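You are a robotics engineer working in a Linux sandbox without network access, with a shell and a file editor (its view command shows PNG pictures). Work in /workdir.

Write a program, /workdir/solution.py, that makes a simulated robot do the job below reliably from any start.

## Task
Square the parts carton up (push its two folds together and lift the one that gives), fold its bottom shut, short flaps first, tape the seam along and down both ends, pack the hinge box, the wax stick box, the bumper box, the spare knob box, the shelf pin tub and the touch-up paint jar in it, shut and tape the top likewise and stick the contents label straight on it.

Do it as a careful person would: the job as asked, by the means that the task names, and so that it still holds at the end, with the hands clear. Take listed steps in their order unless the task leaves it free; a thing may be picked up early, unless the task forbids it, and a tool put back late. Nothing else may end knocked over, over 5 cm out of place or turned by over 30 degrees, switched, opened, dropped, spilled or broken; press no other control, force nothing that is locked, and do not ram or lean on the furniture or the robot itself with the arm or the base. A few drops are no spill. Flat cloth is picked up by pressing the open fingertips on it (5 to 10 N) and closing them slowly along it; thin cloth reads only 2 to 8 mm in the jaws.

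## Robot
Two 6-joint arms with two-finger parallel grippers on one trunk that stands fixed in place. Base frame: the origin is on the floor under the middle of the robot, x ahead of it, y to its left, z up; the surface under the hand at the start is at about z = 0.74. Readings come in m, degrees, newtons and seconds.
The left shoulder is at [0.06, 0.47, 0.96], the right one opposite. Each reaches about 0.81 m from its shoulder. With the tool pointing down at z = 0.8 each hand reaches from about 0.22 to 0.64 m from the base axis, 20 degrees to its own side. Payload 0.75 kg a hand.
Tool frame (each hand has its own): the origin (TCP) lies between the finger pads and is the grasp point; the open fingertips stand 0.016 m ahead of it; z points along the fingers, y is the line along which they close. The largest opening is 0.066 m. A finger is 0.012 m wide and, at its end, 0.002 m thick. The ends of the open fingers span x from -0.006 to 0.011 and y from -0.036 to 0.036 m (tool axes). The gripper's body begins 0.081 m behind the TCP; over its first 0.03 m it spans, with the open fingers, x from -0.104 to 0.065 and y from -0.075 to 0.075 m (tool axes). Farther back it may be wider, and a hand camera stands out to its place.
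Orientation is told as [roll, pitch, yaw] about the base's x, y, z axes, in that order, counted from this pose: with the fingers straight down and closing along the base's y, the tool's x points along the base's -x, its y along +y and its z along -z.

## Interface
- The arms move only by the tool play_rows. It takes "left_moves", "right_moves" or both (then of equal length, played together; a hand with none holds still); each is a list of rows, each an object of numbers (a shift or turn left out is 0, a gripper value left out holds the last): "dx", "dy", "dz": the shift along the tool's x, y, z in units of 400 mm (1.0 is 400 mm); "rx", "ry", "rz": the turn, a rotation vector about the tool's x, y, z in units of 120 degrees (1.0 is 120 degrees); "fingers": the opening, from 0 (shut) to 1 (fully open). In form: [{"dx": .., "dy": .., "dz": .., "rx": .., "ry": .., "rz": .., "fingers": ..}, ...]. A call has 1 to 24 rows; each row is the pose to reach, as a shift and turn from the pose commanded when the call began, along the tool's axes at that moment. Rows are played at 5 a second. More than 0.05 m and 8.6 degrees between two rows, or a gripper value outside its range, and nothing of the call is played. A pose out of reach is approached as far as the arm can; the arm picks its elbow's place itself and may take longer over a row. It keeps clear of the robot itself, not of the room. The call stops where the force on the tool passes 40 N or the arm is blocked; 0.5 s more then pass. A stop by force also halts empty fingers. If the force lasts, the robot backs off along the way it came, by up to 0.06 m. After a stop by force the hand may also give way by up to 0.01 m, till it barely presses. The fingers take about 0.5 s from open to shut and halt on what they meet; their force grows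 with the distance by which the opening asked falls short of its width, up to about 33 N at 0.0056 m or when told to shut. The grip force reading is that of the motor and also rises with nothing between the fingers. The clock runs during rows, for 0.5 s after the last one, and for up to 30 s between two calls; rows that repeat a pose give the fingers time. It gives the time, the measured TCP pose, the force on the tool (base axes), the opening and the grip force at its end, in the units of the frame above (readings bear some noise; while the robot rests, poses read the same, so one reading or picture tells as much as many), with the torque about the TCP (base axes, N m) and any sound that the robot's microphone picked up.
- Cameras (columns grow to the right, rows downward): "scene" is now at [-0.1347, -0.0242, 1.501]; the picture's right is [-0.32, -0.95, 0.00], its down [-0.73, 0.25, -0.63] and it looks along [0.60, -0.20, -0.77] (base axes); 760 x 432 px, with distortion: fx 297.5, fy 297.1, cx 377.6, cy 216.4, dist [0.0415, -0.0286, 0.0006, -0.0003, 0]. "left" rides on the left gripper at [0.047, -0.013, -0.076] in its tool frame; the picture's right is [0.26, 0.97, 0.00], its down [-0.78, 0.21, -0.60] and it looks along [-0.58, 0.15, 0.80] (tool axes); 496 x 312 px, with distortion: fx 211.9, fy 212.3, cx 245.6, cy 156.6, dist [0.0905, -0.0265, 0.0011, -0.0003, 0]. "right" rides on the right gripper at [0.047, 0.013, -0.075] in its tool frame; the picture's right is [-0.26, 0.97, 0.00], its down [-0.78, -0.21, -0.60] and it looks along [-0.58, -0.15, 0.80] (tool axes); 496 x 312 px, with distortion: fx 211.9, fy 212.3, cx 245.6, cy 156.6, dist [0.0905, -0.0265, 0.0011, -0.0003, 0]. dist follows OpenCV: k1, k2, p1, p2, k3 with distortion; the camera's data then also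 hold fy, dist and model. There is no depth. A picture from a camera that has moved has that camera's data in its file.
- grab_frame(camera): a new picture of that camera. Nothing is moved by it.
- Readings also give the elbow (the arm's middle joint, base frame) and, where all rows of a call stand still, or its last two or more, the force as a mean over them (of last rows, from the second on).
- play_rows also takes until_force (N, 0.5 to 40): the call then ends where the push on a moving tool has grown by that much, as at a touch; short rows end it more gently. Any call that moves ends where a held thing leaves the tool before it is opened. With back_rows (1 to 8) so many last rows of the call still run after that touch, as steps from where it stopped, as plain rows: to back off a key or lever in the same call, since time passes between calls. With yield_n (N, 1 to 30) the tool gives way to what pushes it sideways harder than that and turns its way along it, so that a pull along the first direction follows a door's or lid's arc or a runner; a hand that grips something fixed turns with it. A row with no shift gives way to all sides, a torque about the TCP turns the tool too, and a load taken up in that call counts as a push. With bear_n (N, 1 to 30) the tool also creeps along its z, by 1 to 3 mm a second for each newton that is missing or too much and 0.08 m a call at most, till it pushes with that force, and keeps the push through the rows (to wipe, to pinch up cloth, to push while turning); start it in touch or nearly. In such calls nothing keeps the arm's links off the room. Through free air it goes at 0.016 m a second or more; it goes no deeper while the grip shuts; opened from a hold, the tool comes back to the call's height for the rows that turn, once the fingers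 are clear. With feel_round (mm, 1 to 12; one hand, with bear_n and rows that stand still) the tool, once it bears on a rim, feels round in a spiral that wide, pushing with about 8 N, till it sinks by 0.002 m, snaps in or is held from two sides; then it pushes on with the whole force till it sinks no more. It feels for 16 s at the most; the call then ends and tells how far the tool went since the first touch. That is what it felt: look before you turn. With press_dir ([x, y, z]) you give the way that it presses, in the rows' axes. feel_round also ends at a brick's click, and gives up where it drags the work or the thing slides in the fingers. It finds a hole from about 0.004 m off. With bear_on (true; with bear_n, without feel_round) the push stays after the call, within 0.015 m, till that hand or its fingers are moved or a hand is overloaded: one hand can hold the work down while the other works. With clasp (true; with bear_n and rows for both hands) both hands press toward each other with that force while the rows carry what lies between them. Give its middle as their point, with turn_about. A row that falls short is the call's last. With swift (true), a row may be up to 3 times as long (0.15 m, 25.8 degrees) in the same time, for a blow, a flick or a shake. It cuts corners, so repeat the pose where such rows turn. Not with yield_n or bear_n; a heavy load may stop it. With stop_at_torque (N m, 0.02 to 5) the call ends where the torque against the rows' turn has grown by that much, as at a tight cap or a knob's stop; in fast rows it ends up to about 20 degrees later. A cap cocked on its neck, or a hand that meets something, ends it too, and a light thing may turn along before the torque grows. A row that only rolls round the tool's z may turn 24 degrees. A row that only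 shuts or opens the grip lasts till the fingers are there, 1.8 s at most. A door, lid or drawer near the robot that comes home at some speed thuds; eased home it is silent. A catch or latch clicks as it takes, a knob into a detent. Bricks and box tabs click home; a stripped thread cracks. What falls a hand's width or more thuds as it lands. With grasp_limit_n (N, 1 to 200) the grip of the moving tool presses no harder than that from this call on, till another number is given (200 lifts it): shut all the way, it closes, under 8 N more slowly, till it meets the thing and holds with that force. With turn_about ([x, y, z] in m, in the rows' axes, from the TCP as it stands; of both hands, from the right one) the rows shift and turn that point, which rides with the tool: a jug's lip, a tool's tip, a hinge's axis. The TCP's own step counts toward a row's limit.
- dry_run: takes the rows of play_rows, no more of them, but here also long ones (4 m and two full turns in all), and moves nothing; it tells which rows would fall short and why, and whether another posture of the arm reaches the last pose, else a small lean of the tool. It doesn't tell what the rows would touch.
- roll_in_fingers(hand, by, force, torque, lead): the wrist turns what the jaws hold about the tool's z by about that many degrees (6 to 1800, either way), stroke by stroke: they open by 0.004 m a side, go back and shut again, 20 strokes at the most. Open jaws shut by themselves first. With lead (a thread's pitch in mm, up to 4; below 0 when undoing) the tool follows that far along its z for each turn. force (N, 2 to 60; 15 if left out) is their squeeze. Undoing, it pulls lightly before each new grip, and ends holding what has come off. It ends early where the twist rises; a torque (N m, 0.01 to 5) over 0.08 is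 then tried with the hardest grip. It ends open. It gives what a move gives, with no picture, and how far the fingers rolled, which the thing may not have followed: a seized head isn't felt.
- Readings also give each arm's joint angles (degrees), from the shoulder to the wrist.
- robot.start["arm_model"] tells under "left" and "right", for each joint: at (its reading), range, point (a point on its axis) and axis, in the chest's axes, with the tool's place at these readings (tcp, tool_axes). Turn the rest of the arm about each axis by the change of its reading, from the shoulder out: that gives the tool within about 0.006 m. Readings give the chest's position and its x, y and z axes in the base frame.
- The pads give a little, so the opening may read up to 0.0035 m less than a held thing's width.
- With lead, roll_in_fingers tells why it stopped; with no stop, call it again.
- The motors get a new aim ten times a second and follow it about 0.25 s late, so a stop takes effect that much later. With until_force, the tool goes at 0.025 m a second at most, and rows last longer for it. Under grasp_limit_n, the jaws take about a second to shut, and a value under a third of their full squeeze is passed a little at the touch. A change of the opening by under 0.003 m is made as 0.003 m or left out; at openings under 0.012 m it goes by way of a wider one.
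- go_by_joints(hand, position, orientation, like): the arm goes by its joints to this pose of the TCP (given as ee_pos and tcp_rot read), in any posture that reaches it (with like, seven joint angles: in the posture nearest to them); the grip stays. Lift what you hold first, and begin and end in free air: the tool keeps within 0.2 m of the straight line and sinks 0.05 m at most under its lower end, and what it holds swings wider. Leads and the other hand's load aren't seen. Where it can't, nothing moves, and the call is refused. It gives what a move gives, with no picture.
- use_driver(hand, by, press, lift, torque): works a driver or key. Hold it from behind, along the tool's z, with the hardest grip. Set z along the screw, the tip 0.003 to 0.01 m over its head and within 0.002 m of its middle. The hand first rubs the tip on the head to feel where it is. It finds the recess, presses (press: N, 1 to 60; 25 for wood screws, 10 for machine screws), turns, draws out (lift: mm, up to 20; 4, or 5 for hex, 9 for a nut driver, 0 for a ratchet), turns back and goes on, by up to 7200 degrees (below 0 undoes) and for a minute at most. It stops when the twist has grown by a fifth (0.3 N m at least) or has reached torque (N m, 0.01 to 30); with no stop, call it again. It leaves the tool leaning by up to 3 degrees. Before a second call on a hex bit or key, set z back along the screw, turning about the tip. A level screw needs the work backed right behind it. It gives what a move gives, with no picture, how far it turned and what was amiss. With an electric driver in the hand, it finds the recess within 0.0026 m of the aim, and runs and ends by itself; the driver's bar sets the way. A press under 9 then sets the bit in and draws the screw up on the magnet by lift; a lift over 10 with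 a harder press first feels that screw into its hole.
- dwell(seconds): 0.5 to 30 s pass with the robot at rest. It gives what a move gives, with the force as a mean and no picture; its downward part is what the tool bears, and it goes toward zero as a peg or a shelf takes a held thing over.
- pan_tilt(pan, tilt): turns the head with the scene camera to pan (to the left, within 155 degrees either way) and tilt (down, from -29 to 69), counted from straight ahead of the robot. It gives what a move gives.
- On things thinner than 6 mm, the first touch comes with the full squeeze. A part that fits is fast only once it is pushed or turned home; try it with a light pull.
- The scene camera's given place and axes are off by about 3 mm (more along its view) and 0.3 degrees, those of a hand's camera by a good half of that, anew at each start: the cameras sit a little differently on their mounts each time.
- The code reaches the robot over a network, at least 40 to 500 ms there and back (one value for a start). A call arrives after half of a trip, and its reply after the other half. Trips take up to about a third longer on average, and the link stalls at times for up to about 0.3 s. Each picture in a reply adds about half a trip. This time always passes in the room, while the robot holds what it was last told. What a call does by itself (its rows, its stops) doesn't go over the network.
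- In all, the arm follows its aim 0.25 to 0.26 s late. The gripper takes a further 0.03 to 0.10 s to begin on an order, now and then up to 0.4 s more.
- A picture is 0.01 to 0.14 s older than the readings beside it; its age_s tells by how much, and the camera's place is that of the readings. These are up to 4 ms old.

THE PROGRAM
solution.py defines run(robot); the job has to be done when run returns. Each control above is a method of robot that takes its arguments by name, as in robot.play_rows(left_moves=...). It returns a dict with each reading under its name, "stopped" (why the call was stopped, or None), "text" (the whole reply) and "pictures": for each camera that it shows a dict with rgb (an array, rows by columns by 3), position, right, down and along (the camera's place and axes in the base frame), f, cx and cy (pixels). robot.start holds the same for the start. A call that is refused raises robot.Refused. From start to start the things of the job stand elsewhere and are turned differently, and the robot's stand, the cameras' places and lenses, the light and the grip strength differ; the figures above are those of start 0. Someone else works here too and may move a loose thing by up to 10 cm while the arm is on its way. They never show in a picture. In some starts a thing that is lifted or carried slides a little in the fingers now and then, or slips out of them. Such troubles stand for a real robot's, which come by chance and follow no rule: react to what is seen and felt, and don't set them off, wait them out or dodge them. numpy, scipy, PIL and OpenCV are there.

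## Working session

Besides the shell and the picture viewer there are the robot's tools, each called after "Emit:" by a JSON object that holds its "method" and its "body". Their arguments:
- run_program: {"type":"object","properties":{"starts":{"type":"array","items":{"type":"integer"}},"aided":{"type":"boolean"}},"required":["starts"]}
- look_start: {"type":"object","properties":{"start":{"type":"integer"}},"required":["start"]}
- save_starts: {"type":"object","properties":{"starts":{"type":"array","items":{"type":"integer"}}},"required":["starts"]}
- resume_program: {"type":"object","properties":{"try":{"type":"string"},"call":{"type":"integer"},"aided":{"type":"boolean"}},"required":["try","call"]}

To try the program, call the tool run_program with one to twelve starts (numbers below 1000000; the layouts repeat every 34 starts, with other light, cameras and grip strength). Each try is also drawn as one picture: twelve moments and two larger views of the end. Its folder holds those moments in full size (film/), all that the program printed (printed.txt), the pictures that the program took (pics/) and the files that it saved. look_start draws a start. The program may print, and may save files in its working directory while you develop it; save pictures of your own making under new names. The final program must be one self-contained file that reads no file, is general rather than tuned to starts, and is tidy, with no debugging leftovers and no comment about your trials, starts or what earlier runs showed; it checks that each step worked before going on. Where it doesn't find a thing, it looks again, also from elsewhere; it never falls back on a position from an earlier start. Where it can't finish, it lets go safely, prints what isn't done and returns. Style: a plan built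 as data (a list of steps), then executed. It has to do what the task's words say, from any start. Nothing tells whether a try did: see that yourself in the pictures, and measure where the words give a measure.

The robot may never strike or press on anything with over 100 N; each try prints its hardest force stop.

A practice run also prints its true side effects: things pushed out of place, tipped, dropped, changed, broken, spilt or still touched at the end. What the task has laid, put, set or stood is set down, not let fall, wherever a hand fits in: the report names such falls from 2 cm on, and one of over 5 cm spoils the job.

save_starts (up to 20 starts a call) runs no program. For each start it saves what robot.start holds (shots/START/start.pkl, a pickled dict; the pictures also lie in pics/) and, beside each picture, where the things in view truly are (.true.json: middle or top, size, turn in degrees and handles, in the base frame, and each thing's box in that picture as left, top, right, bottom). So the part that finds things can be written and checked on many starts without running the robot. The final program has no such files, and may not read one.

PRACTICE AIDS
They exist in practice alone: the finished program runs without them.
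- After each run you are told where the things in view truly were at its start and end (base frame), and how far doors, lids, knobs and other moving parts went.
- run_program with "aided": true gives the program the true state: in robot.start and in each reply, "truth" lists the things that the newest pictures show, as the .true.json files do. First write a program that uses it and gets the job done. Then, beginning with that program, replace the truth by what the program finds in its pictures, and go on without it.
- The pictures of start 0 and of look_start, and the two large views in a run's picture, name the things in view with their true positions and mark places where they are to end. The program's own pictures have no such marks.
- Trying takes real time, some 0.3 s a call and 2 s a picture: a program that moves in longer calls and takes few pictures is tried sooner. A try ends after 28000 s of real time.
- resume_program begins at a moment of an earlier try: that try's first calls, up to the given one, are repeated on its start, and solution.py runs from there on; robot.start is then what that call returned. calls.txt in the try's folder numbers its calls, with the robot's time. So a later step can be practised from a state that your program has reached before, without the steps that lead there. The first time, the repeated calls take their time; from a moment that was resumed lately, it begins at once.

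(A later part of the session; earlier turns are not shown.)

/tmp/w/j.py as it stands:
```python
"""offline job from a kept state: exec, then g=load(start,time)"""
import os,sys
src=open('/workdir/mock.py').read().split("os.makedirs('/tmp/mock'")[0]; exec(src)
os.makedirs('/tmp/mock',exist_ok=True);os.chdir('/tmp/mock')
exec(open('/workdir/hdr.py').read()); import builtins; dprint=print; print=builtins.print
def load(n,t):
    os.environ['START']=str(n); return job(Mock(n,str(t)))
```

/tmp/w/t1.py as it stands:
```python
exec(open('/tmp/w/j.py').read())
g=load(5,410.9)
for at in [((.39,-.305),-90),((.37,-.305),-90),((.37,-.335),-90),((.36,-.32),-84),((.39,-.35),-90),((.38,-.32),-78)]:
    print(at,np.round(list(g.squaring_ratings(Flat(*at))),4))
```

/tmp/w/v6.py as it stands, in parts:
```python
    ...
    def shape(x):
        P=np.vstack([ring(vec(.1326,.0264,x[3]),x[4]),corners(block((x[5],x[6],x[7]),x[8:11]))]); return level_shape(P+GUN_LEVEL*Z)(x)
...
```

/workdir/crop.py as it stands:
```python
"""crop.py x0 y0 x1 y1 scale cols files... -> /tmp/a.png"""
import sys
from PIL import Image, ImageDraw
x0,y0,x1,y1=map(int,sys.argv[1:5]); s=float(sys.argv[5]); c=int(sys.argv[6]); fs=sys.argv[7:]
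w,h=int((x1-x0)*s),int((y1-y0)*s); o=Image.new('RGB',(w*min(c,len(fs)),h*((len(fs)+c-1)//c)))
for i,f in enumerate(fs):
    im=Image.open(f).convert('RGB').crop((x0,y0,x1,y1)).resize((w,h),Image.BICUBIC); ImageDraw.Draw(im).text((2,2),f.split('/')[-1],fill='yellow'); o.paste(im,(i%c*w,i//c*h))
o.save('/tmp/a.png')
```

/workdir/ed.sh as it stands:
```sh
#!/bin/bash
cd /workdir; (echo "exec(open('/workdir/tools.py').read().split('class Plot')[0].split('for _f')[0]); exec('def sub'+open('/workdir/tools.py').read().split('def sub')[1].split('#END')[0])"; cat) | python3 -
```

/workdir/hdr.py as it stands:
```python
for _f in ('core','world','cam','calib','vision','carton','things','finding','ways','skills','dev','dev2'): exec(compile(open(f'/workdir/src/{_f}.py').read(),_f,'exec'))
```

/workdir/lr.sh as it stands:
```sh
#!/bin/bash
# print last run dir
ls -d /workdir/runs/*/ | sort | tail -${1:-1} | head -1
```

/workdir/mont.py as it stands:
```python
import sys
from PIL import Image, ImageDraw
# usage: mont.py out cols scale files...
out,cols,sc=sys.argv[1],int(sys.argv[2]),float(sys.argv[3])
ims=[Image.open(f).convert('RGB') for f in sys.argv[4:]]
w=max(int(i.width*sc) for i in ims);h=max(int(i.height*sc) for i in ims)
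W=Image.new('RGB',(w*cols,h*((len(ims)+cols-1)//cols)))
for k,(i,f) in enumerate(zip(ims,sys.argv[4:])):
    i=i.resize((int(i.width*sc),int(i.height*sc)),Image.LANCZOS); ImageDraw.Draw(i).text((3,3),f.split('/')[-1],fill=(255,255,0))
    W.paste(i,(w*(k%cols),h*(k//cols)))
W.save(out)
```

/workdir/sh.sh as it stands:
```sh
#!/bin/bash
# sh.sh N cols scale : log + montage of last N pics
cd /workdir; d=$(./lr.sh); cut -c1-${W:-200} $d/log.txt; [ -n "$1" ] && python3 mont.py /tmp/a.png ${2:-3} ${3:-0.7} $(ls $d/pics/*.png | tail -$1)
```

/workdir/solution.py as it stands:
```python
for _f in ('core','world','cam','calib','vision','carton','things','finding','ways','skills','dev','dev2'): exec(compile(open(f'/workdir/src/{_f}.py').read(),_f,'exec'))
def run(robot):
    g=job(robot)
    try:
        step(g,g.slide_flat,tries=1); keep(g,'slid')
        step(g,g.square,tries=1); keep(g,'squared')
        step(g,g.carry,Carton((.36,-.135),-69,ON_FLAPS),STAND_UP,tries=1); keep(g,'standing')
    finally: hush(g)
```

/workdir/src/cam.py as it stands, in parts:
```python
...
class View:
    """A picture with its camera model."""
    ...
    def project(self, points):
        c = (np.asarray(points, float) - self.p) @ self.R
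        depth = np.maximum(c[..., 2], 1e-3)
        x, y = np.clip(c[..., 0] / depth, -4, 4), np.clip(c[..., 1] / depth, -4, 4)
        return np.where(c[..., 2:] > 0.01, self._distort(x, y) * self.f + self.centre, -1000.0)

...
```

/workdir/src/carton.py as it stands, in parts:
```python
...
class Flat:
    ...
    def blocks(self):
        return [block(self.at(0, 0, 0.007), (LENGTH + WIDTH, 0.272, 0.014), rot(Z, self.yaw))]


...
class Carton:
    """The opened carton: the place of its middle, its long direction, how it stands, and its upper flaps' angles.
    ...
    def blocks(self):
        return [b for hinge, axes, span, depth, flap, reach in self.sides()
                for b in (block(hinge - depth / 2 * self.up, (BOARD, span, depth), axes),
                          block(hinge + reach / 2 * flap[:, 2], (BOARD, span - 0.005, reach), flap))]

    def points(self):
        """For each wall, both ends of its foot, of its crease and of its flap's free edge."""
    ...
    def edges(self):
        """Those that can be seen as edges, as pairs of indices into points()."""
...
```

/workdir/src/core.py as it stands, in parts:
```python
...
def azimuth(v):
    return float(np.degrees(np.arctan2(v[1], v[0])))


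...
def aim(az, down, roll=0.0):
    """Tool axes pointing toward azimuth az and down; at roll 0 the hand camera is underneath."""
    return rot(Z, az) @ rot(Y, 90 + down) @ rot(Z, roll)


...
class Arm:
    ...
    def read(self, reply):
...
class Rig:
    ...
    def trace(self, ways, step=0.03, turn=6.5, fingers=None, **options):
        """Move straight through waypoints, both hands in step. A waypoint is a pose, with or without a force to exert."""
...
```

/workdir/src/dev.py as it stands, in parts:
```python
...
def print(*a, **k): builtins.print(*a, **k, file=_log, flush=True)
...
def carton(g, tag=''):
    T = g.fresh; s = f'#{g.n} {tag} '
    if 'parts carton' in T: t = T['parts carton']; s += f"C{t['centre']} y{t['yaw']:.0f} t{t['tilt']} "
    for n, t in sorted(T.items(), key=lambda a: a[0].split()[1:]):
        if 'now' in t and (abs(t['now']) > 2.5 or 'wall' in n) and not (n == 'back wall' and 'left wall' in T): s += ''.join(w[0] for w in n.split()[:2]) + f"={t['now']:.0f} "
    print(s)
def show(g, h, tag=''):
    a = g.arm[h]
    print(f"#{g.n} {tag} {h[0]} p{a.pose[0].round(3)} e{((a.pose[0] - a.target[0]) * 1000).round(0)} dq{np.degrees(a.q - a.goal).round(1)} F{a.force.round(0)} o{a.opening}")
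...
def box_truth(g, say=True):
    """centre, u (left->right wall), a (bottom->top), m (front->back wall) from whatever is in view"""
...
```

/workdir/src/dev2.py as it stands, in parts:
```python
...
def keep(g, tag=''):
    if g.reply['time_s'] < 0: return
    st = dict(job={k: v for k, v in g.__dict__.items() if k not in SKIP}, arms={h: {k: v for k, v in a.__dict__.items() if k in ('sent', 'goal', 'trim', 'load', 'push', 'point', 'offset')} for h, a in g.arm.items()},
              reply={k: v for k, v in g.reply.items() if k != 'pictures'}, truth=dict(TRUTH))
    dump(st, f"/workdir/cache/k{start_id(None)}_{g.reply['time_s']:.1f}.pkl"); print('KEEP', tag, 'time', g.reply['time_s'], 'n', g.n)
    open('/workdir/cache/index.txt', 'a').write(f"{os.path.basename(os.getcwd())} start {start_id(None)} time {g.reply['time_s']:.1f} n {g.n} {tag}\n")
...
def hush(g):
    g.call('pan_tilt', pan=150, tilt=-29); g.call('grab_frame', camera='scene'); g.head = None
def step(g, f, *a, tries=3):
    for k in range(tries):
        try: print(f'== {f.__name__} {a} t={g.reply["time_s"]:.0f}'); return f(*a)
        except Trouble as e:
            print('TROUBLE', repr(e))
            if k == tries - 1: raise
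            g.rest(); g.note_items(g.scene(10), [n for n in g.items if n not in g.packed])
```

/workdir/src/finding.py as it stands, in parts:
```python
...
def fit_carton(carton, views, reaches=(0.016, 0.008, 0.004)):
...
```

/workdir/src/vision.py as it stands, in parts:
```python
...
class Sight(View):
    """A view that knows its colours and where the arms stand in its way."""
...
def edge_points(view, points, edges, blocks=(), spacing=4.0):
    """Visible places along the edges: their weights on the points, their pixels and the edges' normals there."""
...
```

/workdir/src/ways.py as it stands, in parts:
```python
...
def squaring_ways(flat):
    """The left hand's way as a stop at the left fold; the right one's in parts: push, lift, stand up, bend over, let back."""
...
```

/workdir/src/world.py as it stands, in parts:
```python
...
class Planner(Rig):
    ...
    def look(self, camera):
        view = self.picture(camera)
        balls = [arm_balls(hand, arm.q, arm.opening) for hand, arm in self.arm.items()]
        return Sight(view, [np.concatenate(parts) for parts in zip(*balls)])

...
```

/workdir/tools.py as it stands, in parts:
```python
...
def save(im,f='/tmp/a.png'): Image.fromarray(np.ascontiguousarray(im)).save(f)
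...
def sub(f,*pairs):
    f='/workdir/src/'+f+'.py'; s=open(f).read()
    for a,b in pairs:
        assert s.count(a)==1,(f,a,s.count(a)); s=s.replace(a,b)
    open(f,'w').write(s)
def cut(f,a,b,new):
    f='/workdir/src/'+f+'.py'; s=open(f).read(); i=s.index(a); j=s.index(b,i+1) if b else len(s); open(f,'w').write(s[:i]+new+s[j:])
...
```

Emit:
{"method": "resume_program", "body": {"try": "075_start5", "call": 210, "aided": true}}

```text
start 5: the program crashed; ended at 507 s after 39 calls; force stops 0; side effects: none; picture: runs/076_start5/film.png
truly, at the start (base frame, m): parts carton middle [0.435, -0.283, 0.742], turned -98.0 degrees; hinge box middle [0.349, 0.115, 0.76], turned 85.0 degrees; parts carton inside top [0.391, -0.276, 0.828], turned -98.0 degrees; wax stick box middle [0.358, -0.03, 0.751], turned 105.0 degrees; bumper box middle [0.633, 0.079, 0.75], turned 10.0 degrees; spare knob box middle [0.427, -0.01, 0.76], turned 77.0 degrees; shelf pin tub middle [0.508, 0.094, 0.757], turned 37.0 degrees; touch-up paint jar middle [0.442, 0.076, 0.761], turned 1.0 degrees; contents label middle [0.52, -0.04, 0.815], turned -107.0 degrees; parts carton left bottom flap middle [0.351, -0.235, 0.749], turned to 0.0 degrees (shut 90.0, open 0.0); parts carton front bottom flap middle [0.342, -0.269, 0.742], turned to 0.0 degrees (shut 90.0, open 0.0); parts carton left wall middle [0.44, -0.248, 0.749], turned to 2.0 degrees (shut 90.0, open 0.0); parts carton back bottom flap middle [0.318, -0.438, 0.752], turned to 0.0 degrees (shut 90.0, open 0.0); parts carton back wall middle [0.411, -0.451, 0.752], turned to 178.0 degrees (shut 90.0, open 0.0); parts carton left top flap middle [0.529, -0.261, 0.749], turned to 0.0 degrees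 (shut 90.0, open 0.0); green light lead middle [0.396, 0.22, 0.743]
truly, at the end (base frame, m): parts carton middle [0.385, -0.258, 0.742], turned -65.0 degrees; hinge box middle [0.34, 0.496, 0.76], turned 0.0 degrees; wax stick box middle [0.337, 0.689, 0.751], turned -180.0 degrees; bumper box middle [0.46, 0.597, 0.75], turned 0.0 degrees; spare knob box middle [0.46, 0.317, 0.76], turned 90.0 degrees; shelf pin tub middle [0.402, 0.401, 0.757], turned 37.0 degrees; touch-up paint jar middle [0.339, 0.315, 0.761], turned 1.0 degrees; contents label middle [0.52, -0.04, 0.815], turned -107.0 degrees; parts carton back wall middle [0.451, -0.403, 0.805], turned to 159.5 degrees (shut 90.0, open 0.0); parts carton back bottom flap middle [0.366, -0.442, 0.805], turned to 0.0 degrees (shut 90.0, open 0.0); parts carton back top flap middle [0.536, -0.364, 0.805], turned to 0.0 degrees (shut 90.0, open 0.0); parts carton left wall middle [0.367, -0.221, 0.775], turned to 20.5 degrees (shut 90.0, open 0.0); parts carton left bottom flap middle [0.286, -0.258, 0.775], turned to 0.0 degrees (shut 90.0, open 0.0); parts carton front bottom flap middle [0.299, -0.297, 0.742], turned to 0.2 degrees (shut 90.0, open 0.0); parts carton left top flap middle [0.449, -0.183, 0.775], turned to 0.0 degrees (shut 90.0, open 0.0); parts carton front top flap middle [0.47, -0.219, 0.742], turned to 0.1 degrees (shut 90.0, open 0.0)
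truly, parts that move: parts carton left bottom flap turns from 90 (shut) to 0 (open) degrees: 0 at the start, 0 to 0 on the way, 0 at the end; parts carton front bottom flap turns from 90 (shut) to 0 (open) degrees: 0 at the start, 0 to 0.2 on the way, 0.2 at the end; parts carton left wall turns from 90 (shut) to 0 (open) degrees: 2 at the start, 2 to 84.4 on the way, 20.5 at the end; parts carton back bottom flap turns from 90 (shut) to 0 (open) degrees: 0 at the start, 0 to 0 on the way, 0 at the end; parts carton back wall turns from 90 (shut) to 0 (open) degrees: 178 at the start, 95.6 to 178 on the way, 159.5 at the end; parts carton left top flap turns from 90 (shut) to 0 (open) degrees: 0 at the start, 0 to 0 on the way, 0 at the end; parts carton front top flap turns from 90 (shut) to 0 (open) degrees: 0 at the start, 0 to 0.1 on the way, 0.1 at the end; parts carton back top flap turns from 90 (shut) to 0 (open) degrees: 0 at the start, 0 to 0 on the way, 0 at the end
Traceback (most recent call last):
  File "solution.py", line 7, in run
    step(g,g.carry,Carton((.36,-.135),-69,ON_FLAPS),STAND_UP,tries=1); keep(g,'standing')
    ~~~~^^^^^^^^^^^^^^^^^^^^^^^^^^^^^^^^^^^^^^^^^^^^^^^^^^^^^^^^^^^^^
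  File "dev2", line 59, in step
  File "skills", line 331, in carry
  File "skills", line 266, in get_ready
  File "skills", line 255, in see_carton
  File "finding", line 107, in fit_carton
  File "vision", line 108, in fit_shape
  File "finding", line 107, in <lambda>
  File "carton", line 95, in edges
TypeError: can't multiply sequence by non-int of type 'numpy.bool'
```

```bash
cd /workdir && W=170 ./sh.sh; python3 mont.py /tmp/a.png 4 0.5 runs/076_start5/film/*.png; ls runs/076_start5/film
```

```text
== slide_flat () t=411
  best 0.0076
  goal [ 0.402 -0.35   0.74 ] -72
#214 see flat carton at [ 0.422 -0.369] -98.0 [0.49 0.99]
#215 see flat carton at [ 0.422 -0.369] -98.0 [0.48 0.99]
#217 see flat carton at [ 0.422 -0.369] -98.0 err [-2. -3.] [0.47 0.97]
#221 see flat carton at [ 0.403 -0.348] -75.8 err [-1. -3.] [0.45 0.96]
#222 see flat carton at [ 0.403 -0.348] -75.8 err [-1. -3.] [0.45 0.96]
#224 see flat carton at [ 0.404 -0.348] -75.8 err [-1. -3.] [0.45 0.97]
#227 see flat carton at [ 0.406 -0.351] -73.6 err [-1. -2.] [0.47 0.95]
KEEP slid time 450.9 n 227
== square () t=451
#228 see flat carton at [ 0.406 -0.351] -73.6 err [-1. -2.] [0.47 0.95]
#233 see flat carton at [ 0.406 -0.35 ] -73.3 err [-2. -2.] [0.44 0.96]
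#238  l p[ 0.343 -0.148  0.753] e[0. 2. 2.] dq[ 0.  -0.5  0.2 -0.5  0.9  0.4] F[-6. 13.  5.] o0.0
#238  r p[ 0.463 -0.551  0.769] e[  3. -12.   3.] dq[-1.3 -0.5 -0.3 -0.2 -0.7  0.6] F[  7. -12.  -0.] o0.0659
#238  C[0.384, -0.273, 0.742] y-69 t0 lw=2 
#239  r p[ 0.459 -0.542  0.822] e[ 1. -9.  1.] dq[-1.1 -0.3  0.  -0.1 -0.7  0.4] F[ 11. -12.  -1.] o0.0659
#239  C[0.384, -0.273, 0.742] y-69 t0 lw=20 
#240  r p[ 0.415 -0.393  0.932] e[ 1. -5.  4.] dq[-0.6 -0.6 -0.  -0.3  0.2 -0. ] F[ 4. -1.  6.] o0.0659
#240  C[0.39, -0.273, 0.743] y-66 t0 lw=84 
#242  r p[ 0.375 -0.262  0.878] e[-1. -2. -1.] dq[-0.  -0.1  0.3 -0.4 -0.   0. ] F[-4. -2. -2.] o0.0659
#242  C[0.385, -0.258, 0.742] y-65 t0 lw=20 
#243  C[0.385, -0.258, 0.742] y-65 t0 lw=20 
#244  C[0.385, -0.258, 0.742] y-65 t0 lw=20 
#247 see carton at [ 0.376 -0.348] -61.5 sh 5 fl [1. 2.] err [-42. -18.  54.] 3.8 sh -65.0 true 0 -0 0 0 [0.7]
KEEP squared time 500.7 n 247
== carry (<<run_path>.Carton object at 0x7fdff173a850>, Carry(roll=90, turn=-90, up=0, top=0.94, force=12)) t=501
00_0s.png
01_38s.png
02_62s.png
03_101s.png
04_150s.png
05_209s.png
06_261s.png
07_363s.png
08_437s.png
09_467s.png
10_501s.png
11_507s.png
```

```bash
cd /workdir && python3 crop.py 250 80 560 330 1.6 2 $(ls runs/076_start5/pics/*scene.png | tail -4 | head -2)
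```

```text
(no output)
```

View /tmp/a.png

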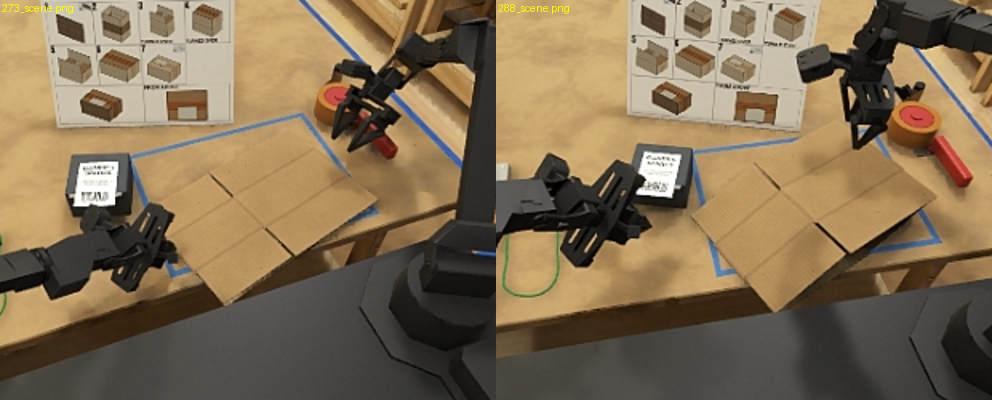

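```bash
cd /workdir && ./ed.sh <<'E'
cut('ways','def squaring_ways','def lying_tube','''def squaring_ways(flat):
    """The left hand's way as a stop at the left fold; the right one's in parts: push, lift, bend over, let back."""
    fold, crease, u = flat.at(-0.205), flat.at(0.035, 0, 0.004), flat.along

    def stop(along, up):
        return tip(fold + along * u + up * Z, aim(flat.yaw + 15, 48, -90))

    def edge(angle):
        return crease + WIDTH * (np.cos(np.radians(angle)) * u + np.sin(np.radians(angle)) * Z)

    def poke(angle, push, up=0.0):
        """The lower fingertip pushes on the right fold."""
        axes = aim(flat.yaw + 180, 45, 28)
        return tip(edge(angle) - push * u + up * Z + 0.006 * axes[:, 0] + 0.034 * np.sign(axes[2, 1]) * axes[:, 1], axes)

    def fork(angle, along=0.0, down=0.0, back=0.0):
        """The open fingers straddle the right fold."""
        axes = aim(flat.yaw + 180, max(40, angle / 2), 50)
        return (*tip(edge(angle) + (0.021 / np.tan(np.radians(angle / 2)) - 0.004 - back) * axes[:, 2], axes), -along * u - down * Z)

    left = [stop(-0.015, 0.04), stop(-0.014, -0.001), stop(0.006, -0.001), stop(-0.04, 0.02), stop(-0.15, 0.2)]
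    right = [[poke(2, -0.015, 0.04), poke(2, -0.014, -0.003), poke(2, 0.012, -0.003)],
             [poke(8, 0.012), poke(14, 0.012), poke(20, 0.008), poke(30, 0.006), poke(42, 0.006, -0.004), fork(60, 2), fork(70, 2, 3), fork(80, 2, 7)],
             [fork(angle, np.interp(angle, [90, 130], [2, 0]), np.interp(angle, [100, 130], [7, 4])) for angle in range(88, 139, 10)],
             [fork(125), fork(112), fork(100), fork(92, back=0.02), fork(90, back=0.07)]]
    return left, right


''')
sub('skills',("left, (push, lift, stand, over, back)","left, (push, lift, over, back)"),
('''        self.trace({R: lift}, step=0.01); show(self, R); carton(self)
        self.trace({R: stand}, step=0.015); show(self, R); carton(self)
        self.trace({L: left[3:]})
''','''        for p in lift: self.trace({R: [p]}, step=0.01); show(self, R); carton(self)
        self.look('scene')
        self.trace({L: left[3:]}); carton(self)
'''),("        self.trace({R: over}, step=0.015); show(self, R); carton(self)\n","        for p in over: self.trace({R: [p]}, step=0.015); show(self, R); carton(self)\n        self.look('scene')\n"))
sub('carton',("[(2, 3)] * (angle > 25) + [(2, 4), (3, 5), (4, 5)] * (not covered and (wall < 2 or angle < 80))","([(2, 3)] if angle > 25 else []) + ([] if covered or wall > 1 and angle > 80 else [(2, 4), (3, 5), (4, 5)])"))
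E
cat hdr.py - > solution.py <<'E'
def run(robot):
    g=job(robot)
    try:
        step(g,g.square,tries=1); keep(g,'squared')
        step(g,g.carry,Carton((.36,-.135),-69,ON_FLAPS),STAND_UP,tries=1); keep(g,'standing')
    except Trouble: pass
    finally: hush(g)
E
python3 lint.py; python3 mock.py 5 450.9; grep " 450.9" runs/076_start5/calls.txt; python3 /tmp/w/t1.py
```

```text
no attribute sum return errors(x), {camera: sum(g.sum() > 12 for g, shot in zip(good, shots) if s
lint done
== square () t=-1
== carry (<<run_path>.Carton object at 0x7f0e62b80f50>, Carry(roll=90, turn=-90, up=0, top=0.94, force=12)) t=-1
mock ok
225 450.9 s play_rows
((0.39, -0.305), -90) [-0.0111 -0.0349 -0.0015  0.034   0.0084]
((0.37, -0.305), -90) [-0.0051 -0.0317  0.013   0.0429  0.0127]
((0.37, -0.335), -90) [ 0.0235 -0.0209  0.0077  0.0348  0.0127]
((0.36, -0.32), -84) [ 0.0062 -0.0047  0.0006  0.0254  0.0127]
((0.39, -0.35), -90) [ 0.0319 -0.0193 -0.0114  0.0126 -0.0043]
((0.38, -0.32), -78) [-0.003  -0.0039 -0.0034  0.0268  0.0127]dev:50: RuntimeWarning: Mean of empty slice.
numpy/_core/_methods.py:144: RuntimeWarning: invalid value encountered in scalar divide
  ret = ret.dtype.type(ret / rcount)
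```

Emit:
{"method": "resume_program", "body": {"try": "076_start5", "call": 225, "aided": true}}

```text
start 5: the program ran to its end; ended at 523 s after 36 calls; force stops 2, the hardest at 45 N; side effects: none; picture: runs/077_start5/film.png
truly, at the start (base frame, m): parts carton middle [0.435, -0.283, 0.742], turned -98.0 degrees; hinge box middle [0.349, 0.115, 0.76], turned 85.0 degrees; parts carton inside top [0.391, -0.276, 0.828], turned -98.0 degrees; wax stick box middle [0.358, -0.03, 0.751], turned 105.0 degrees; bumper box middle [0.633, 0.079, 0.75], turned 10.0 degrees; spare knob box middle [0.427, -0.01, 0.76], turned 77.0 degrees; shelf pin tub middle [0.508, 0.094, 0.757], turned 37.0 degrees; touch-up paint jar middle [0.442, 0.076, 0.761], turned 1.0 degrees; contents label middle [0.52, -0.04, 0.815], turned -107.0 degrees; parts carton left bottom flap middle [0.351, -0.235, 0.749], turned to 0.0 degrees (shut 90.0, open 0.0); parts carton front bottom flap middle [0.342, -0.269, 0.742], turned to 0.0 degrees (shut 90.0, open 0.0); parts carton left wall middle [0.44, -0.248, 0.749], turned to 2.0 degrees (shut 90.0, open 0.0); parts carton back bottom flap middle [0.318, -0.438, 0.752], turned to 0.0 degrees (shut 90.0, open 0.0); parts carton back wall middle [0.411, -0.451, 0.752], turned to 178.0 degrees (shut 90.0, open 0.0); parts carton left top flap middle [0.529, -0.261, 0.749], turned to 0.0 degrees (shut 90.0, open 0.0); green light lead middle [0.396, 0.22, 0.743]
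truly, at the end (base frame, m): hinge box middle [0.34, 0.496, 0.76], turned 0.0 degrees; parts carton inside top [0.336, -0.251, 0.828], turned -70.0 degrees; wax stick box middle [0.337, 0.689, 0.751], turned -180.0 degrees; bumper box middle [0.46, 0.597, 0.75], turned 0.0 degrees; spare knob box middle [0.46, 0.317, 0.76], turned 90.0 degrees; shelf pin tub middle [0.402, 0.401, 0.757], turned 37.0 degrees; touch-up paint jar middle [0.339, 0.315, 0.761], turned 1.0 degrees; contents label middle [0.52, -0.04, 0.815], turned -107.0 degrees; parts carton back wall middle [0.434, -0.389, 0.794], turned to 163.4 degrees (shut 90.0, open 0.0); parts carton back top flap middle [0.522, -0.357, 0.794], turned to 0.0 degrees (shut 90.0, open 0.0); parts carton left wall middle [0.365, -0.199, 0.77], turned to 16.6 degrees (shut 90.0, open 0.0); parts carton left top flap middle [0.449, -0.169, 0.77], turned to 0.0 degrees (shut 90.0, open 0.0); parts carton left bottom flap middle [0.28, -0.23, 0.77], turned to 0.0 degrees (shut 90.0, open 0.0); label feeder middle [0.545, -0.047, 0.777], turned -107.0 degrees; green light lead middle [0.396, 0.22, 0.743]; parts carton front top flap middle [0.466, -0.204, 0.742], turned to 0.9 degrees (shut 90.0, open 0.0)
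truly, parts that move: parts carton left bottom flap turns from 90 (shut) to 0 (open) degrees: 0 at the start, 0 to 0 on the way, 0 at the end; parts carton front bottom flap turns from 90 (shut) to 0 (open) degrees: 0 at the start, 0 to 0.1 on the way, 0.1 at the end; parts carton left wall turns from 90 (shut) to 0 (open) degrees: 2 at the start, 2 to 74.6 on the way, 16.6 at the end; parts carton back bottom flap turns from 90 (shut) to 0 (open) degrees: 0 at the start, 0 to 0 on the way, 0 at the end; parts carton back wall turns from 90 (shut) to 0 (open) degrees: 178 at the start, 105.4 to 178 on the way, 163.4 at the end; parts carton left top flap turns from 90 (shut) to 0 (open) degrees: 0 at the start, 0 to 0 on the way, 0 at the end; parts carton right bottom flap turns from 90 (shut) to 0 (open) degrees: -0 at the start, -0 to -0 on the way, -0 at the end; parts carton right wall turns from 90 (shut) to 0 (open) degrees: 2 at the start, 2 to 74.6 on the way, 16.6 at the end
```

```bash
cd /workdir && W=170 ./sh.sh | sed 's/dq\[[^]]*\]//' ; python3 crop.py 230 40 560 330 1.2 3 $(ls $(./lr.sh)/pics/*scene.png | tail -8 | head -6)
```

```text
== square () t=451
#228 see flat carton at [ 0.406 -0.351] -73.6 err [-1. -2.] [0.47 0.95]
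#233 see flat carton at [ 0.406 -0.35 ] -73.3 err [-1. -2.] [0.45 0.97]
#238  l p[ 0.344 -0.148  0.753] e[1. 2. 2.]  F[-5. 14.  7.] o0.0
#238  r p[ 0.434 -0.561  0.769] e[  3. -13.   3.]  F[  1. -10.   0.] o0.0659
#238  rw=2 lw=2 
#239  r p[ 0.433 -0.56   0.789] e[  2. -14.   2.]  F[  1. -11.  -0.] o0.0659
#239  rw=9 lw=9 
#240  r p[ 0.431 -0.556  0.806] e[  2. -14.   2.]  F[  8. -14.  -0.] o0.0659
#240  lw=14 rw=14 
#241  r p[ 0.43  -0.552  0.822] e[  1. -11.   1.]  F[ 4. -9. -1.] o0.0659
#241  lw=20 rw=20 
#242  r p[ 0.427 -0.541  0.849] e[ 1. -9.  1.]  F[  5. -10.   1.] o0.0659
#242  lw=30 rw=30 
#243  r p[ 0.422 -0.521  0.877] e[  1. -10.   4.]  F[ 4. -9.  4.] o0.0659
#243  lw=42 rw=42 
#244  r p[ 0.445 -0.494  0.897] e[  8. -41.  16.]  F[  8. -32.  19.] o0.0658
#244  lw=48 rw=48 
   >> 245 ['stopped in row 4 (right hand): the force on the tool passed its limit at 40 N (the readings are from after the stop); the commanded pose is now the me']
#245  r p[ 0.442 -0.467  0.919] e[0. 0. 0.]  F[-11.   2.   0.] o0.0659
#245  lw=59 rw=59 
   >> 246 ['stopped in row 8 (right hand): the force on the tool passed its limit at 45 N (the readings are from after the stop); the commanded pose is now the me']
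#246  r p[ 0.432 -0.43   0.935] e[-0. -0.  0.]  F[-8.  0. -1.] o0.0638
#246  lw=75 rw=75 
#248  C[0.378, -0.236, 0.742] y-70 t0 rw=17 lw=17 
#249  r p[ 0.414 -0.387  0.909] e[-4.  0. -4.]  F[-6.  1.  0.] o0.0621
#249  C[0.378, -0.236, 0.742] y-70 t0 rw=17 lw=17 
#250  r p[ 0.406 -0.363  0.907] e[-3. -1. -6.]  F[ 3. -0. -1.] o0.0621
#250  C[0.378, -0.236, 0.742] y-70 t0 rw=17 lw=17 
#251  r p[ 0.399 -0.337  0.903] e[-3. -2. -7.]  F[ 2.  0. -2.] o0.0621
#251  C[0.378, -0.236, 0.742] y-70 t0 rw=17 lw=17 
#252  r p[ 0.392 -0.313  0.895] e[-3. -2. -5.]  F[-1. -1. -1.] o0.0621
#252  C[0.378, -0.236, 0.742] y-70 t0 lw=17 rw=17 
#253  r p[ 0.385 -0.29   0.883] e[-2. -3. -4.]  F[-6. -1. -2.] o0.0621
#253  C[0.378, -0.236, 0.742] y-70 t0 lw=17 rw=17 
#254  r p[ 0.379 -0.27   0.864] e[-2. -4. -5.]  F[-2. -1. -1.] o0.0621
#254  C[0.378, -0.236, 0.742] y-70 t0 lw=17 rw=17 
#256  lw=17 
#257  rw=17 lw=17 
#260 see carton at [ 0.349 -0.378] -89.8 sh 5 fl [-1.  8.] err [-57. -66.  59.] -19.7 sh -68.5 true 0 -0 0 [0.67]
KEEP squared time 515.2 n 260
== carry (<<run_path>.Carton object at 0x7fd48603e850>, Carry(roll=90, turn=-90, up=0, top=0.94, force=12)) t=515
#261 see carton at [ 0.349 -0.508] -89.4 sh 2 fl [-2.  7.] err [ -57. -196.   59.] -19.3 sh -71.4 true 0 -0 0 [0.68]
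TROUBLE OutOfReach('the left arm does not reach [ 0.347 -0.332  0.846]')
```

```bash
cd /workdir && ./ed.sh <<'E'
cut('ways','def squaring_ways','def lying_tube','''def squaring_ways(flat):
    """The left hand's way as a stop at the left fold; the right one's in parts: push, lift, bend over, let back."""
    fold, crease, u = flat.at(-0.205, 0.01), flat.at(0.035, 0.01, 0.004), flat.along

    def stop(along, up):
        return tip(fold + along * u + up * Z, aim(flat.yaw + 15, 48, -90))

    def poke(angle, push, up=0.0, force=(0, 0)):
        """One fingertip is at the right fold; as that rises, the other one comes down on the upper wall."""
        axes = aim(flat.yaw + 180, np.interp(angle, [40, 75, 85], [45, 80, 90]), np.interp(angle, [40, 85], [28, 45]))
        edge = crease + WIDTH * (np.cos(np.radians(angle)) * u + np.sin(np.radians(angle)) * Z)
        other = axes[:, 1] * np.sign(axes[:, 1] @ (Z - u))
        return (*tip(edge - push * u + up * Z + 0.004 * axes[:, 0] + 0.034 * other, axes), -force[0] * u - force[1] * Z)

    left = [stop(-0.015, 0.04), stop(-0.014, -0.001), stop(0.006, -0.001), stop(-0.04, 0.02), stop(-0.15, 0.2)]
    right = [[poke(2, -0.015, 0.04), poke(2, -0.014, -0.003), poke(2, 0.012, -0.003)],
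             [poke(8, 0.012), poke(14, 0.012), poke(20, 0.008)] + [poke(angle, 0.004) for angle in range(30, 71, 10)]
             + [poke(78, 0.002, 0, (0, 3)), poke(85, 0, 0.003, (1, 8))],
             [poke(angle, 0, 0.003, (np.interp(angle, [90, 125], [1, 0]), np.interp(angle, [100, 130], [8, 5]))) for angle in range(95, 136, 10)],
             [poke(angle, 0, up) for angle, up in ((128, 0.003), (118, 0.005), (108, 0.008), (100, 0.015), (100, 0.05))]]
    return left, right


''')
sub('skills',("for p in lift: self.trace({R: [p]}, step=0.01); show(self, R); carton(self)","self.trace({R: lift[:-3]}, step=0.01)\n        for p in lift[-3:]: self.trace({R: [p]}, step=0.01); show(self, R); carton(self)"))
E
python3 mock.py 5 450.9 2>&1 | grep -v -i warn; python3 /tmp/w/t1.py
```

```text
  ret = ret.dtype.type(ret / rcount)
== square () t=-1
== carry (<<run_path>.Carton object at 0x7f7a40434f50>, Carry(roll=90, turn=-90, up=0, top=0.94, force=12)) t=-1
mock ok
((0.39, -0.305), -90) [-0.0111 -0.0349 -0.009   0.0325  0.0084]
((0.37, -0.305), -90) [-0.0051 -0.0317  0.0071  0.04    0.0127]
((0.37, -0.335), -90) [ 0.0235 -0.0209 -0.0009  0.0267  0.0127]
((0.36, -0.32), -84) [ 0.0062 -0.0047  0.0021  0.025   0.0127]
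((0.39, -0.35), -90) [ 0.0319 -0.0193 -0.0141  0.0061 -0.0043]
((0.38, -0.32), -78) [-0.003  -0.0039 -0.003   0.0302  0.0127]
```

Emit:
{"method": "resume_program", "body": {"try": "076_start5", "call": 225, "aided": true}}

```text
start 5: the program ran to its end; ended at 553 s after 50 calls; force stops 0; side effects: none; picture: runs/078_start5/film.png
truly, at the start (base frame, m): parts carton middle [0.435, -0.283, 0.742], turned -98.0 degrees; hinge box middle [0.349, 0.115, 0.76], turned 85.0 degrees; parts carton inside top [0.391, -0.276, 0.828], turned -98.0 degrees; wax stick box middle [0.358, -0.03, 0.751], turned 105.0 degrees; bumper box middle [0.633, 0.079, 0.75], turned 10.0 degrees; spare knob box middle [0.427, -0.01, 0.76], turned 77.0 degrees; shelf pin tub middle [0.508, 0.094, 0.757], turned 37.0 degrees; touch-up paint jar middle [0.442, 0.076, 0.761], turned 1.0 degrees; contents label middle [0.52, -0.04, 0.815], turned -107.0 degrees; parts carton left bottom flap middle [0.351, -0.235, 0.749], turned to 0.0 degrees (shut 90.0, open 0.0); parts carton front bottom flap middle [0.342, -0.269, 0.742], turned to 0.0 degrees (shut 90.0, open 0.0); parts carton left wall middle [0.44, -0.248, 0.749], turned to 2.0 degrees (shut 90.0, open 0.0); parts carton back bottom flap middle [0.318, -0.438, 0.752], turned to 0.0 degrees (shut 90.0, open 0.0); parts carton back wall middle [0.411, -0.451, 0.752], turned to 178.0 degrees (shut 90.0, open 0.0); parts carton left top flap middle [0.529, -0.261, 0.749], turned to 0.0 degrees (shut 90.0, open 0.0); green light lead middle [0.396, 0.22, 0.743]
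truly, at the end (base frame, m): parts carton middle [0.279, -0.166, 0.876], turned -67.0 degrees; hinge box middle [0.34, 0.496, 0.76], turned 0.0 degrees; wax stick box middle [0.337, 0.689, 0.751], turned -180.0 degrees; bumper box middle [0.46, 0.597, 0.75], turned 0.0 degrees; spare knob box middle [0.46, 0.317, 0.76], turned 90.0 degrees; shelf pin tub middle [0.402, 0.401, 0.757], turned 37.0 degrees; touch-up paint jar middle [0.339, 0.315, 0.761], turned 1.0 degrees; contents label middle [0.52, -0.04, 0.815], turned -107.0 degrees; parts carton right wall middle [0.407, -0.247, 0.876], turned to 88.3 degrees (shut 90.0, open 0.0); parts carton right bottom flap middle [0.407, -0.247, 0.966], turned to -0.0 degrees (shut 90.0, open 0.0); parts carton right top flap middle [0.407, -0.247, 0.787], turned to 0.0 degrees (shut 90.0, open 0.0); parts carton back wall middle [0.442, -0.103, 0.876], turned to 91.7 degrees (shut 90.0, open 0.0); parts carton front bottom flap middle [0.28, -0.166, 0.97], turned to 0.3 degrees (shut 90.0, open 0.0); parts carton front top flap middle [0.28, -0.166, 0.783], turned to 0.2 degrees (shut 90.0, open 0.0); green light lead middle [0.396, 0.22, 0.743]; label feeder middle [0.545, -0.047, 0.777], turned -107.0 degrees
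truly, parts that move: parts carton left bottom flap turns from 90 (shut) to 0 (open) degrees: 0 at the start, 0 to 0 on the way, 0 at the end; parts carton front bottom flap turns from 90 (shut) to 0 (open) degrees: 0 at the start, 0 to 0.3 on the way, 0.3 at the end; parts carton left wall turns from 90 (shut) to 0 (open) degrees: 2 at the start, 2 to 135 on the way, 88.3 at the end; parts carton back bottom flap turns from 90 (shut) to 0 (open) degrees: 0 at the start, 0 to 0 on the way, 0 at the end; parts carton back wall turns from 90 (shut) to 0 (open) degrees: 178 at the start, 45 to 178 on the way, 91.7 at the end; parts carton left top flap turns from 90 (shut) to 0 (open) degrees: 0 at the start, 0 to 4.8 on the way, 1.2 at the end; parts carton back top flap turns from 90 (shut) to 0 (open) degrees: 0 at the start, -2 to 0 on the way, -0.6 at the end; parts carton front top flap turns from 90 (shut) to 0 (open) degrees: 0.1 at the start, 0.1 to 0.2 on the way, 0.2 at the end
```

```bash
cd /workdir && W=170 ./sh.sh | sed 's/dq\[[^]]*\]//' ; python3 crop.py 230 40 560 330 1.2 3 $(ls $(./lr.sh)/pics/*scene.png | tail -8 | head -6)
```

```text
== square () t=451
#228 see flat carton at [ 0.406 -0.351] -73.6 err [-1. -2.] [0.47 0.95]
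#233 see flat carton at [ 0.406 -0.35 ] -73.3 err [-2. -2.] [0.45 0.96]
#238  l p[ 0.353 -0.144  0.753] e[1. 3. 2.]  F[-2.  8.  5.] o0.0
#238  r p[ 0.445 -0.557  0.77 ] e[  4. -13.   3.]  F[  6. -12.  -0.] o0.0659
#238  lw=2 
#240  r p[ 0.411 -0.432  0.924] e[ 2. -5.  0.]  F[-1. -2. -0.] o0.0659
#240  lw=72 
#241  r p[ 0.404 -0.407  0.928] e[ 1. -4. -0.]  F[-6. -3. -2.] o0.0659
#241  lw=79 
#242  r p[ 0.397 -0.385  0.933] e[-1. -3.  1.]  F[-4. -3.  7.] o0.0659
#242  lw=87 
#244  C[0.385, -0.273, 0.742] y-72 t0 lw=86 
#245  r p[ 0.388 -0.356  0.933] e[-1. -2.  0.]  F[-1. -2.  6.] o0.0659
#245  C[0.384, -0.27, 0.742] y-72 t0 lw=94 
#246  r p[ 0.379 -0.326  0.927] e[-2. -0. -0.]  F[-3. -0.  6.] o0.0654
#246  C[0.384, -0.27, 0.742] y-72 t0 lw=105 
#247  r p[ 0.37  -0.298  0.916] e[-3.  1. -1.]  F[-2.  3.  4.] o0.0653
#247  C[0.384, -0.27, 0.742] y-72 t0 lw=116 
#248  r p[ 0.364 -0.276  0.898] e[-2. -1. -4.]  F[3. 4. 2.] o0.0658
#248  C[0.387, -0.275, 0.742] y-72 t0 lw=127 
#249  r p[ 0.359 -0.259  0.883] e[ 0. -6. -1.]  F[-5. -8.  5.] o0.0659
#249  C[0.388, -0.277, 0.742] y-72 t0 lt=5 lw=135 
#251  rw=135 lw=135 
#252  rw=88 lw=88 
#255 see carton at [ 0.387 -0.285] -71.7 sh 2 fl [-1.  1.] err [-1. -4. -1.] 0.2 sh 0.1 true 0 -0 0 0 [0.95]
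KEEP squared time 509.1 n 255
== carry (<<run_path>.Carton object at 0x7f9844f3e850>, Carry(roll=90, turn=-90, up=0, top=0.94, force=12)) t=509
#256 see carton at [ 0.387 -0.285] -71.7 sh 2 fl [-1.  1.] err [-1. -4. -1.] 0.1 sh 0.3 true 0 -0 0 0 [0.95]
#265 see carton at [ 0.387 -0.284] -71.8 sh 1 fl [0. 1.] err [-2. -3. -1.] 0.1 sh -0.4 true 0 -0 0 0 [0.97]
#268  l p[ 0.343 -0.152  0.828] e[-0. -2.  2.]  F[-3.  9. -1.] o0.0
#268  r p[ 0.431 -0.416  0.827] e[-2.  2. -1.]  F[  2. -10.  -2.] o0.056
#268  C[0.389, -0.281, 0.742] y-72 t0 lw=89 
#269  l p[ 0.341 -0.151  0.929] e[-1. -1. -9.]  F[-3.  6. -4.] o0.0
#269  r p[ 0.431 -0.414  0.937] e[-2.  3. -3.]  F[  7. -10.  -3.] o0.056
   box c[ 0.389 -0.281  0.934] u[ 0.32 -0.95  0.04] a[ 0.95  0.32 -0.  ] th87 n8 res2.4
   box c[ 0.375 -0.208  0.934] u[ 0.35 -0.94  0.04] a[ 0.68  0.22 -0.7 ] th88 n8 res2.1
#271  l p[ 0.309 -0.006  0.934] e[-0. -3. -4.]  F[-1.  5. -4.] o0.0
#271  r p[ 0.41  -0.265  0.939] e[-0.  2. -0.]  F[ 3. -7. -0.] o0.056
   box c[ 0.361 -0.135  0.935] u[ 0.39 -0.92  0.03] a[ 0.01 -0.03 -1.  ] th88 n8 res2.4
   box c[ 0.36  -0.135  0.886] u[ 0.39 -0.92  0.03] a[ 0.01 -0.02 -1.  ] th88 n8 res2.3
   box c[ 0.362 -0.136  0.876] u[ 0.39 -0.92  0.  ] a[ 0.  0. -1.] th88 n8 res2.6
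#275 see carton at [ 0.36  -0.137] -66.4 sh 3 fl [1. 1.] err [-0. -3.  1.] 1.1 sh 1.3 true 0 -0 0 [0.99]
KEEP standing time 548.9 n 275
```

```bash
cd /workdir && cat > /tmp/w/cv.py <<'E'
exec(open('/tmp/w/j.py').read())
from PIL import Image
def draw(im,v,P,edges,c=(255,0,255),k=1):
    for a,b in edges:
        px=v.project(np.linspace(P[a],P[b],8))
        if (px>-500).all(): cv2.polylines(im,[(((px+.5)*k-.5)*16).astype(np.int32)],False,c,1,cv2.LINE_AA,4)
class G: pass
def getview(f):
    d=pickle.load(open(f,'rb')); v=View.__new__(View); v.__dict__.update(d['view']); s=Sight(v,d['balls']); s.truth=d['truth']; s.pose=d['pose']; s.camera=d['camera']; return s
def truecarton(v):
    g=G(); g.fresh=T=v.truth; c,u,a,m,th=box_truth(g,False)
    stance=LYING if abs(a[2])<.5 else ON_FLAPS if c[2]>.84 else UPRIGHT; end='top' if stance==UPRIGHT else 'bottom'
    fl=[np.mean([T[n]['now'] for n in (f'{s} {end} flap' for s in ss) if n in T] or [84]) for ss in (('left','right'),('front','back'))]
    K=Carton(c,azimuth(u),stance,fl); return Carton(c,azimuth(u),stance,fl,(90-th)*np.sign(np.cross(K.up,u)@m))
def crop(v,P,k=4,pad=15):
    px=v.project(P); lo=np.maximum(px.min(0)-pad,0).astype(int); hi=(px.max(0)+pad).astype(int)
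    return cv2.resize(v.rgb,None,fx=k,fy=k,interpolation=cv2.INTER_CUBIC),(slice(lo[1]*k,hi[1]*k),slice(lo[0]*k,hi[0]*k))
def dots(im,v,K,k,c):
    w,at,n=edge_points(v,K.points(),K.edges(),K.blocks())
    for p in at: cv2.circle(im,tuple((((p+.5)*k-.5)*16).astype(int).tolist()),16,c,-1,cv2.LINE_AA,4)
def sheet(ims,f='/tmp/a.png',cols=3):
    h=max(i.shape[0] for i in ims); w=max(i.shape[1] for i in ims); o=np.zeros((h*((len(ims)+cols-1)//cols),w*min(cols,len(ims)),3),np.uint8)
    for n,i in enumerate(ims): o[n//cols*h:n//cols*h+i.shape[0],n%cols*w:n%cols*w+i.shape[1]]=i
    Image.fromarray(o).save(f)
E
cat > /tmp/w/t2.py <<'E'
exec(open('/tmp/w/cv.py').read())
ims=[]
for f in ('0255','0275'):
    v=getview(f'/workdir/runs/078_start5/views/{f}s.pkl'); K=truecarton(v); F,sh=fit_carton(K,[v]); print(K.centre,K.yaw,K.shear,'|',F.centre,F.yaw,F.shear,F.flaps,sh)
    im,sl=crop(v,K.points()); dots(im,v,F,4,(0,255,255)); ims.append(im[sl])
sheet(ims)
E
python3 /tmp/w/t2.py
```

```text
[ 0.3887 -0.2806  0.828 ] -71.84767755435578 1.7999999999999972 | [ 0.3873 -0.2849  0.8279] -71.72689709040189 1.9806639798624552 (np.float64(-0.8957763316781577), np.float64(0.47115161543158995)) 0.9404761904761905
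[ 0.3606 -0.1344  0.877 ] -67.47023035343457 1.7000000000000028 | [ 0.3602 -0.1372  0.877 ] -66.31624682882345 2.9135132529735723 (np.float64(0.6069087957717145), np.float64(0.6710491788369539)) 1.0
```

View /tmp/a.png

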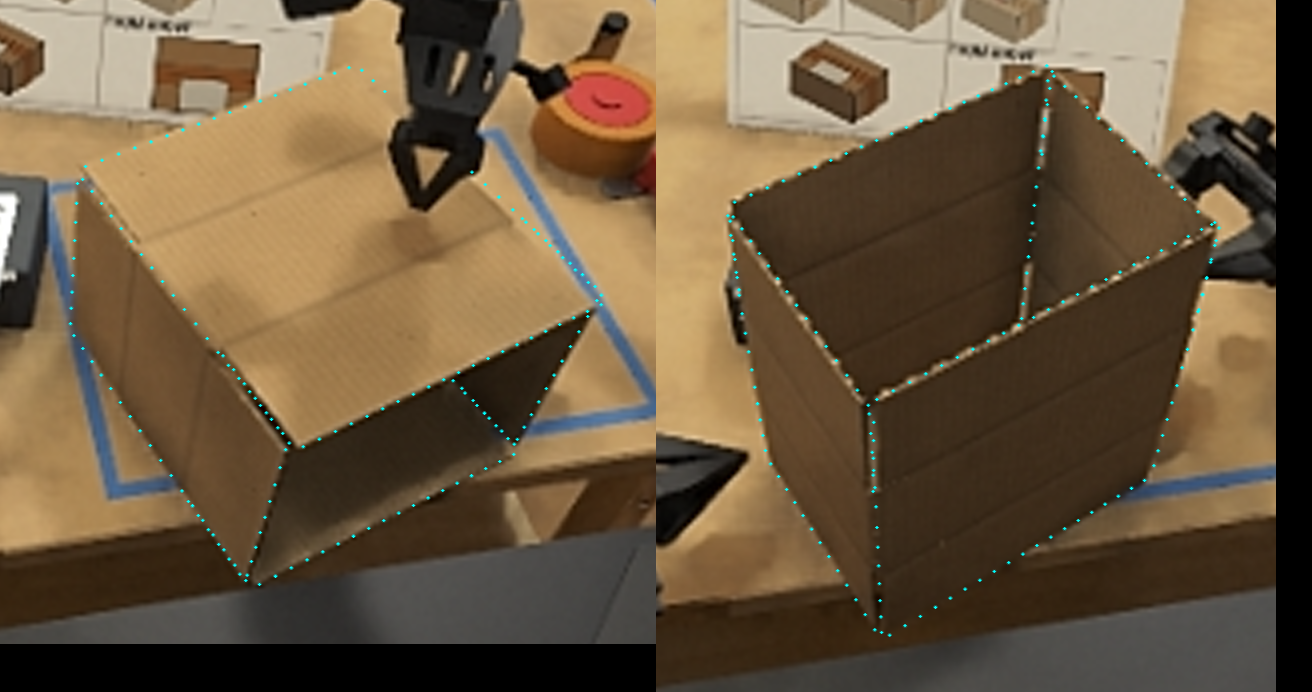

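```bash
cd /workdir && cut -c1-190 runs/072_start0/log.txt | tail -42; cut -c1-190 runs/054_start0/log.txt | head -14
```

```text
   box c[ 0.375 -0.117  0.792] u[ 0.42 -0.91  0.  ] a[-0.  0.  1.] th90 n9 res2.7
#187 press l p[ 0.339 -0.043  0.861] e[-2.  1.  1.] dq[-0.2 -0.4  0.3  0.4  0.4 -0.7] F[-2.  4. 14.] o0.0655
#187  C[0.454, -0.081, 0.792] y-65 t90 fb=90 rb=90 lt=90 bt=90 ft=90 rt=90 lw=90 
   box c[ 0.375 -0.117  0.792] u[ 0.42 -0.91  0.  ] a[-0.  0.  1.] th90 n9 res2.7
  gun 0.0218
  grip [ 0.0543  0.     -0.0107] beta 1.4
205 r(141,-0,-47) lean -60 e[ 1. -1. -3.] F[ 0.  1. -6.] o0.0218
   >> 208 ['heard: rip']
208 r(135,0,-46) lean -59 e[ 0.  1. -0.] F[ 2. -3. -7.] o0.0218
   >> 209 ['heard: rip']
209 r(135,-1,-10) lean -59 e[ 0.  0. -1.] F[ 5. -1. -5.] o0.0218
210 r(148,3,18) lean -39 e[ 1.  2. -1.] F[-0. -0. -4.] o0.0218
211 r(109,5,29) lean 0 e[2. 2. 2.] F[-0.  1. -4.] o0.0218
   >> 213 ['heard: rip']
213 r(108,-1,12) lean 0 e[ 0. -1. -1.] F[ 0. -3. -1.] o0.0218
   >> 214 ['heard: rip, rip']
214 r(31,-0,12) lean 6 e[ 0.  0. -1.] F[-1.  0. -0.] o0.0218
#221 press l p[ 0.404 -0.015  0.851] e[-2.  2. -3.] dq[ 0.  -0.   0.6  0.   0.   0. ] F[-2.  3. 13.] o0.0
#221  C[0.454, -0.081, 0.792] y-65 t90 lt=90 ft=90 bt=90 lw=90 
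   >> 222 ['heard: rip, rip, rip']
222 r(-105,-0,13) lean 11 e[ 2. -0. -1.] F[ 4. -3. -1.] o0.0218
223 r(-116,-0,28) lean 25 e[ 1. -2.  2.] F[ 0. -1. -4.] o0.0218
224 r(-153,-2,23) lean 56 e[ 0. -2.  8.] F[11. -6. -4.] o0.0218
225 r(-154,0,-5) lean 66 e[-2. -2. 10.] F[-4.  1. -3.] o0.0218
   >> 229 ['heard: rip']
229 r(-136,-2,-28) lean 66 e[  2.  -2. -12.] F[ 2. -3. -7.] o0.0218
   >> 230 ['heard: rip']
230 r(-134,-1,-48) lean 67 e[ 2. -1. -1.] F[-10.   3.  -4.] o0.0218
231 r(-156,-1,-44) lean 61 e[ 3. -1.  1.] F[17. -9. -1.] o0.0218
   >> 232 ['stopped in row 4 (right hand): the force on the tool passed its limit at 40 N (the readings are from after the stop); the commanded pose is now the me']
232 r(-149,-11,-79) lean 57 e[-0.  0.  0.] F[16. -9. -0.] o0.0218
   >> 233 ["stopped in row 4 (right hand): the force on the tool passed its limit at 40 N (the readings are from after the stop) (hand on the robot's body); the c"]
233 r(-146,-11,-89) lean 55 e[ 0. -0.  0.] F[ 16. -11.   2.] o0.0218
234 r(-165,16,32) lean 20 e[-4.  1.  3.] F[-9.  6. -6.] o0.0218
   >> 235 ['heard: snap']
235 r(-167,15,72) lean 10 e[-5. -1.  3.] F[-9.  5. -5.] o0.0218
KEEP call 236 time 1005.5 []
   box c[ 0.376 -0.118  0.792] u[ 0.42 -0.91  0.  ] a[0. 0. 1.] th90 n7 res1.7
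KEEP call 258 time 1041.1 []
   box c[ 0.38  -0.121  0.876] u[ 0.56 -0.83 -0.  ] a[-0. -0. -1.] th89 n8 res2.7
49 (-0.155, -0.06, 70, (0, 0)) r(-159,-0,-60) lean 70 e[-1.  1. -0.] F[ 3. -2. -3.] o0.0218
50 (-0.16, -0.03, 50, (0, 0)) r(-165,1,-38) lean 50 e[-2.  3. -8.] F[-6.  5. -7.] o0.0218
51 (-0.16, 0, 35, (0, 0)) r(-163,-1,-6) lean 36 e[-1.  3. -7.] F[-8.  5. -6.] o0.0218
52 (-0.16, 0.03, 20, (0, 0)) r(-165,3,26) lean 20 e[-3.  4. -5.] F[-9.  6. -4.] o0.0218
   >> 53 ['heard: snap']
53 (-0.16, 0.06, 10, (0, 0)) r(-163,3,57) lean 10 e[-1.  5. -4.] F[-8. 10. -3.] o0.0218
#62  roller[ 0.644 -0.708  0.868] e[ 1. -2. -1.] dq[-0.   0.1 -0.  -0.2 -0.4 -0.3] F[ 2. -1. -3.] o0.0218 slip h[-5.  1. -5.] c[-4.  0. -5.] tilt 0 vs 0.4
{'name': 'red tape gun', 'centre': [0.492, -0.681, 0.769], 'size': [0.307, 0.125, 0.058], 'yaw': 10.0, 'tilt': 0, 'foot_top_z': [0.74, 0.798], 'handles': [[0.403, -0.714, 0.769]]}
KEEP call 85 time 732.4 []
```

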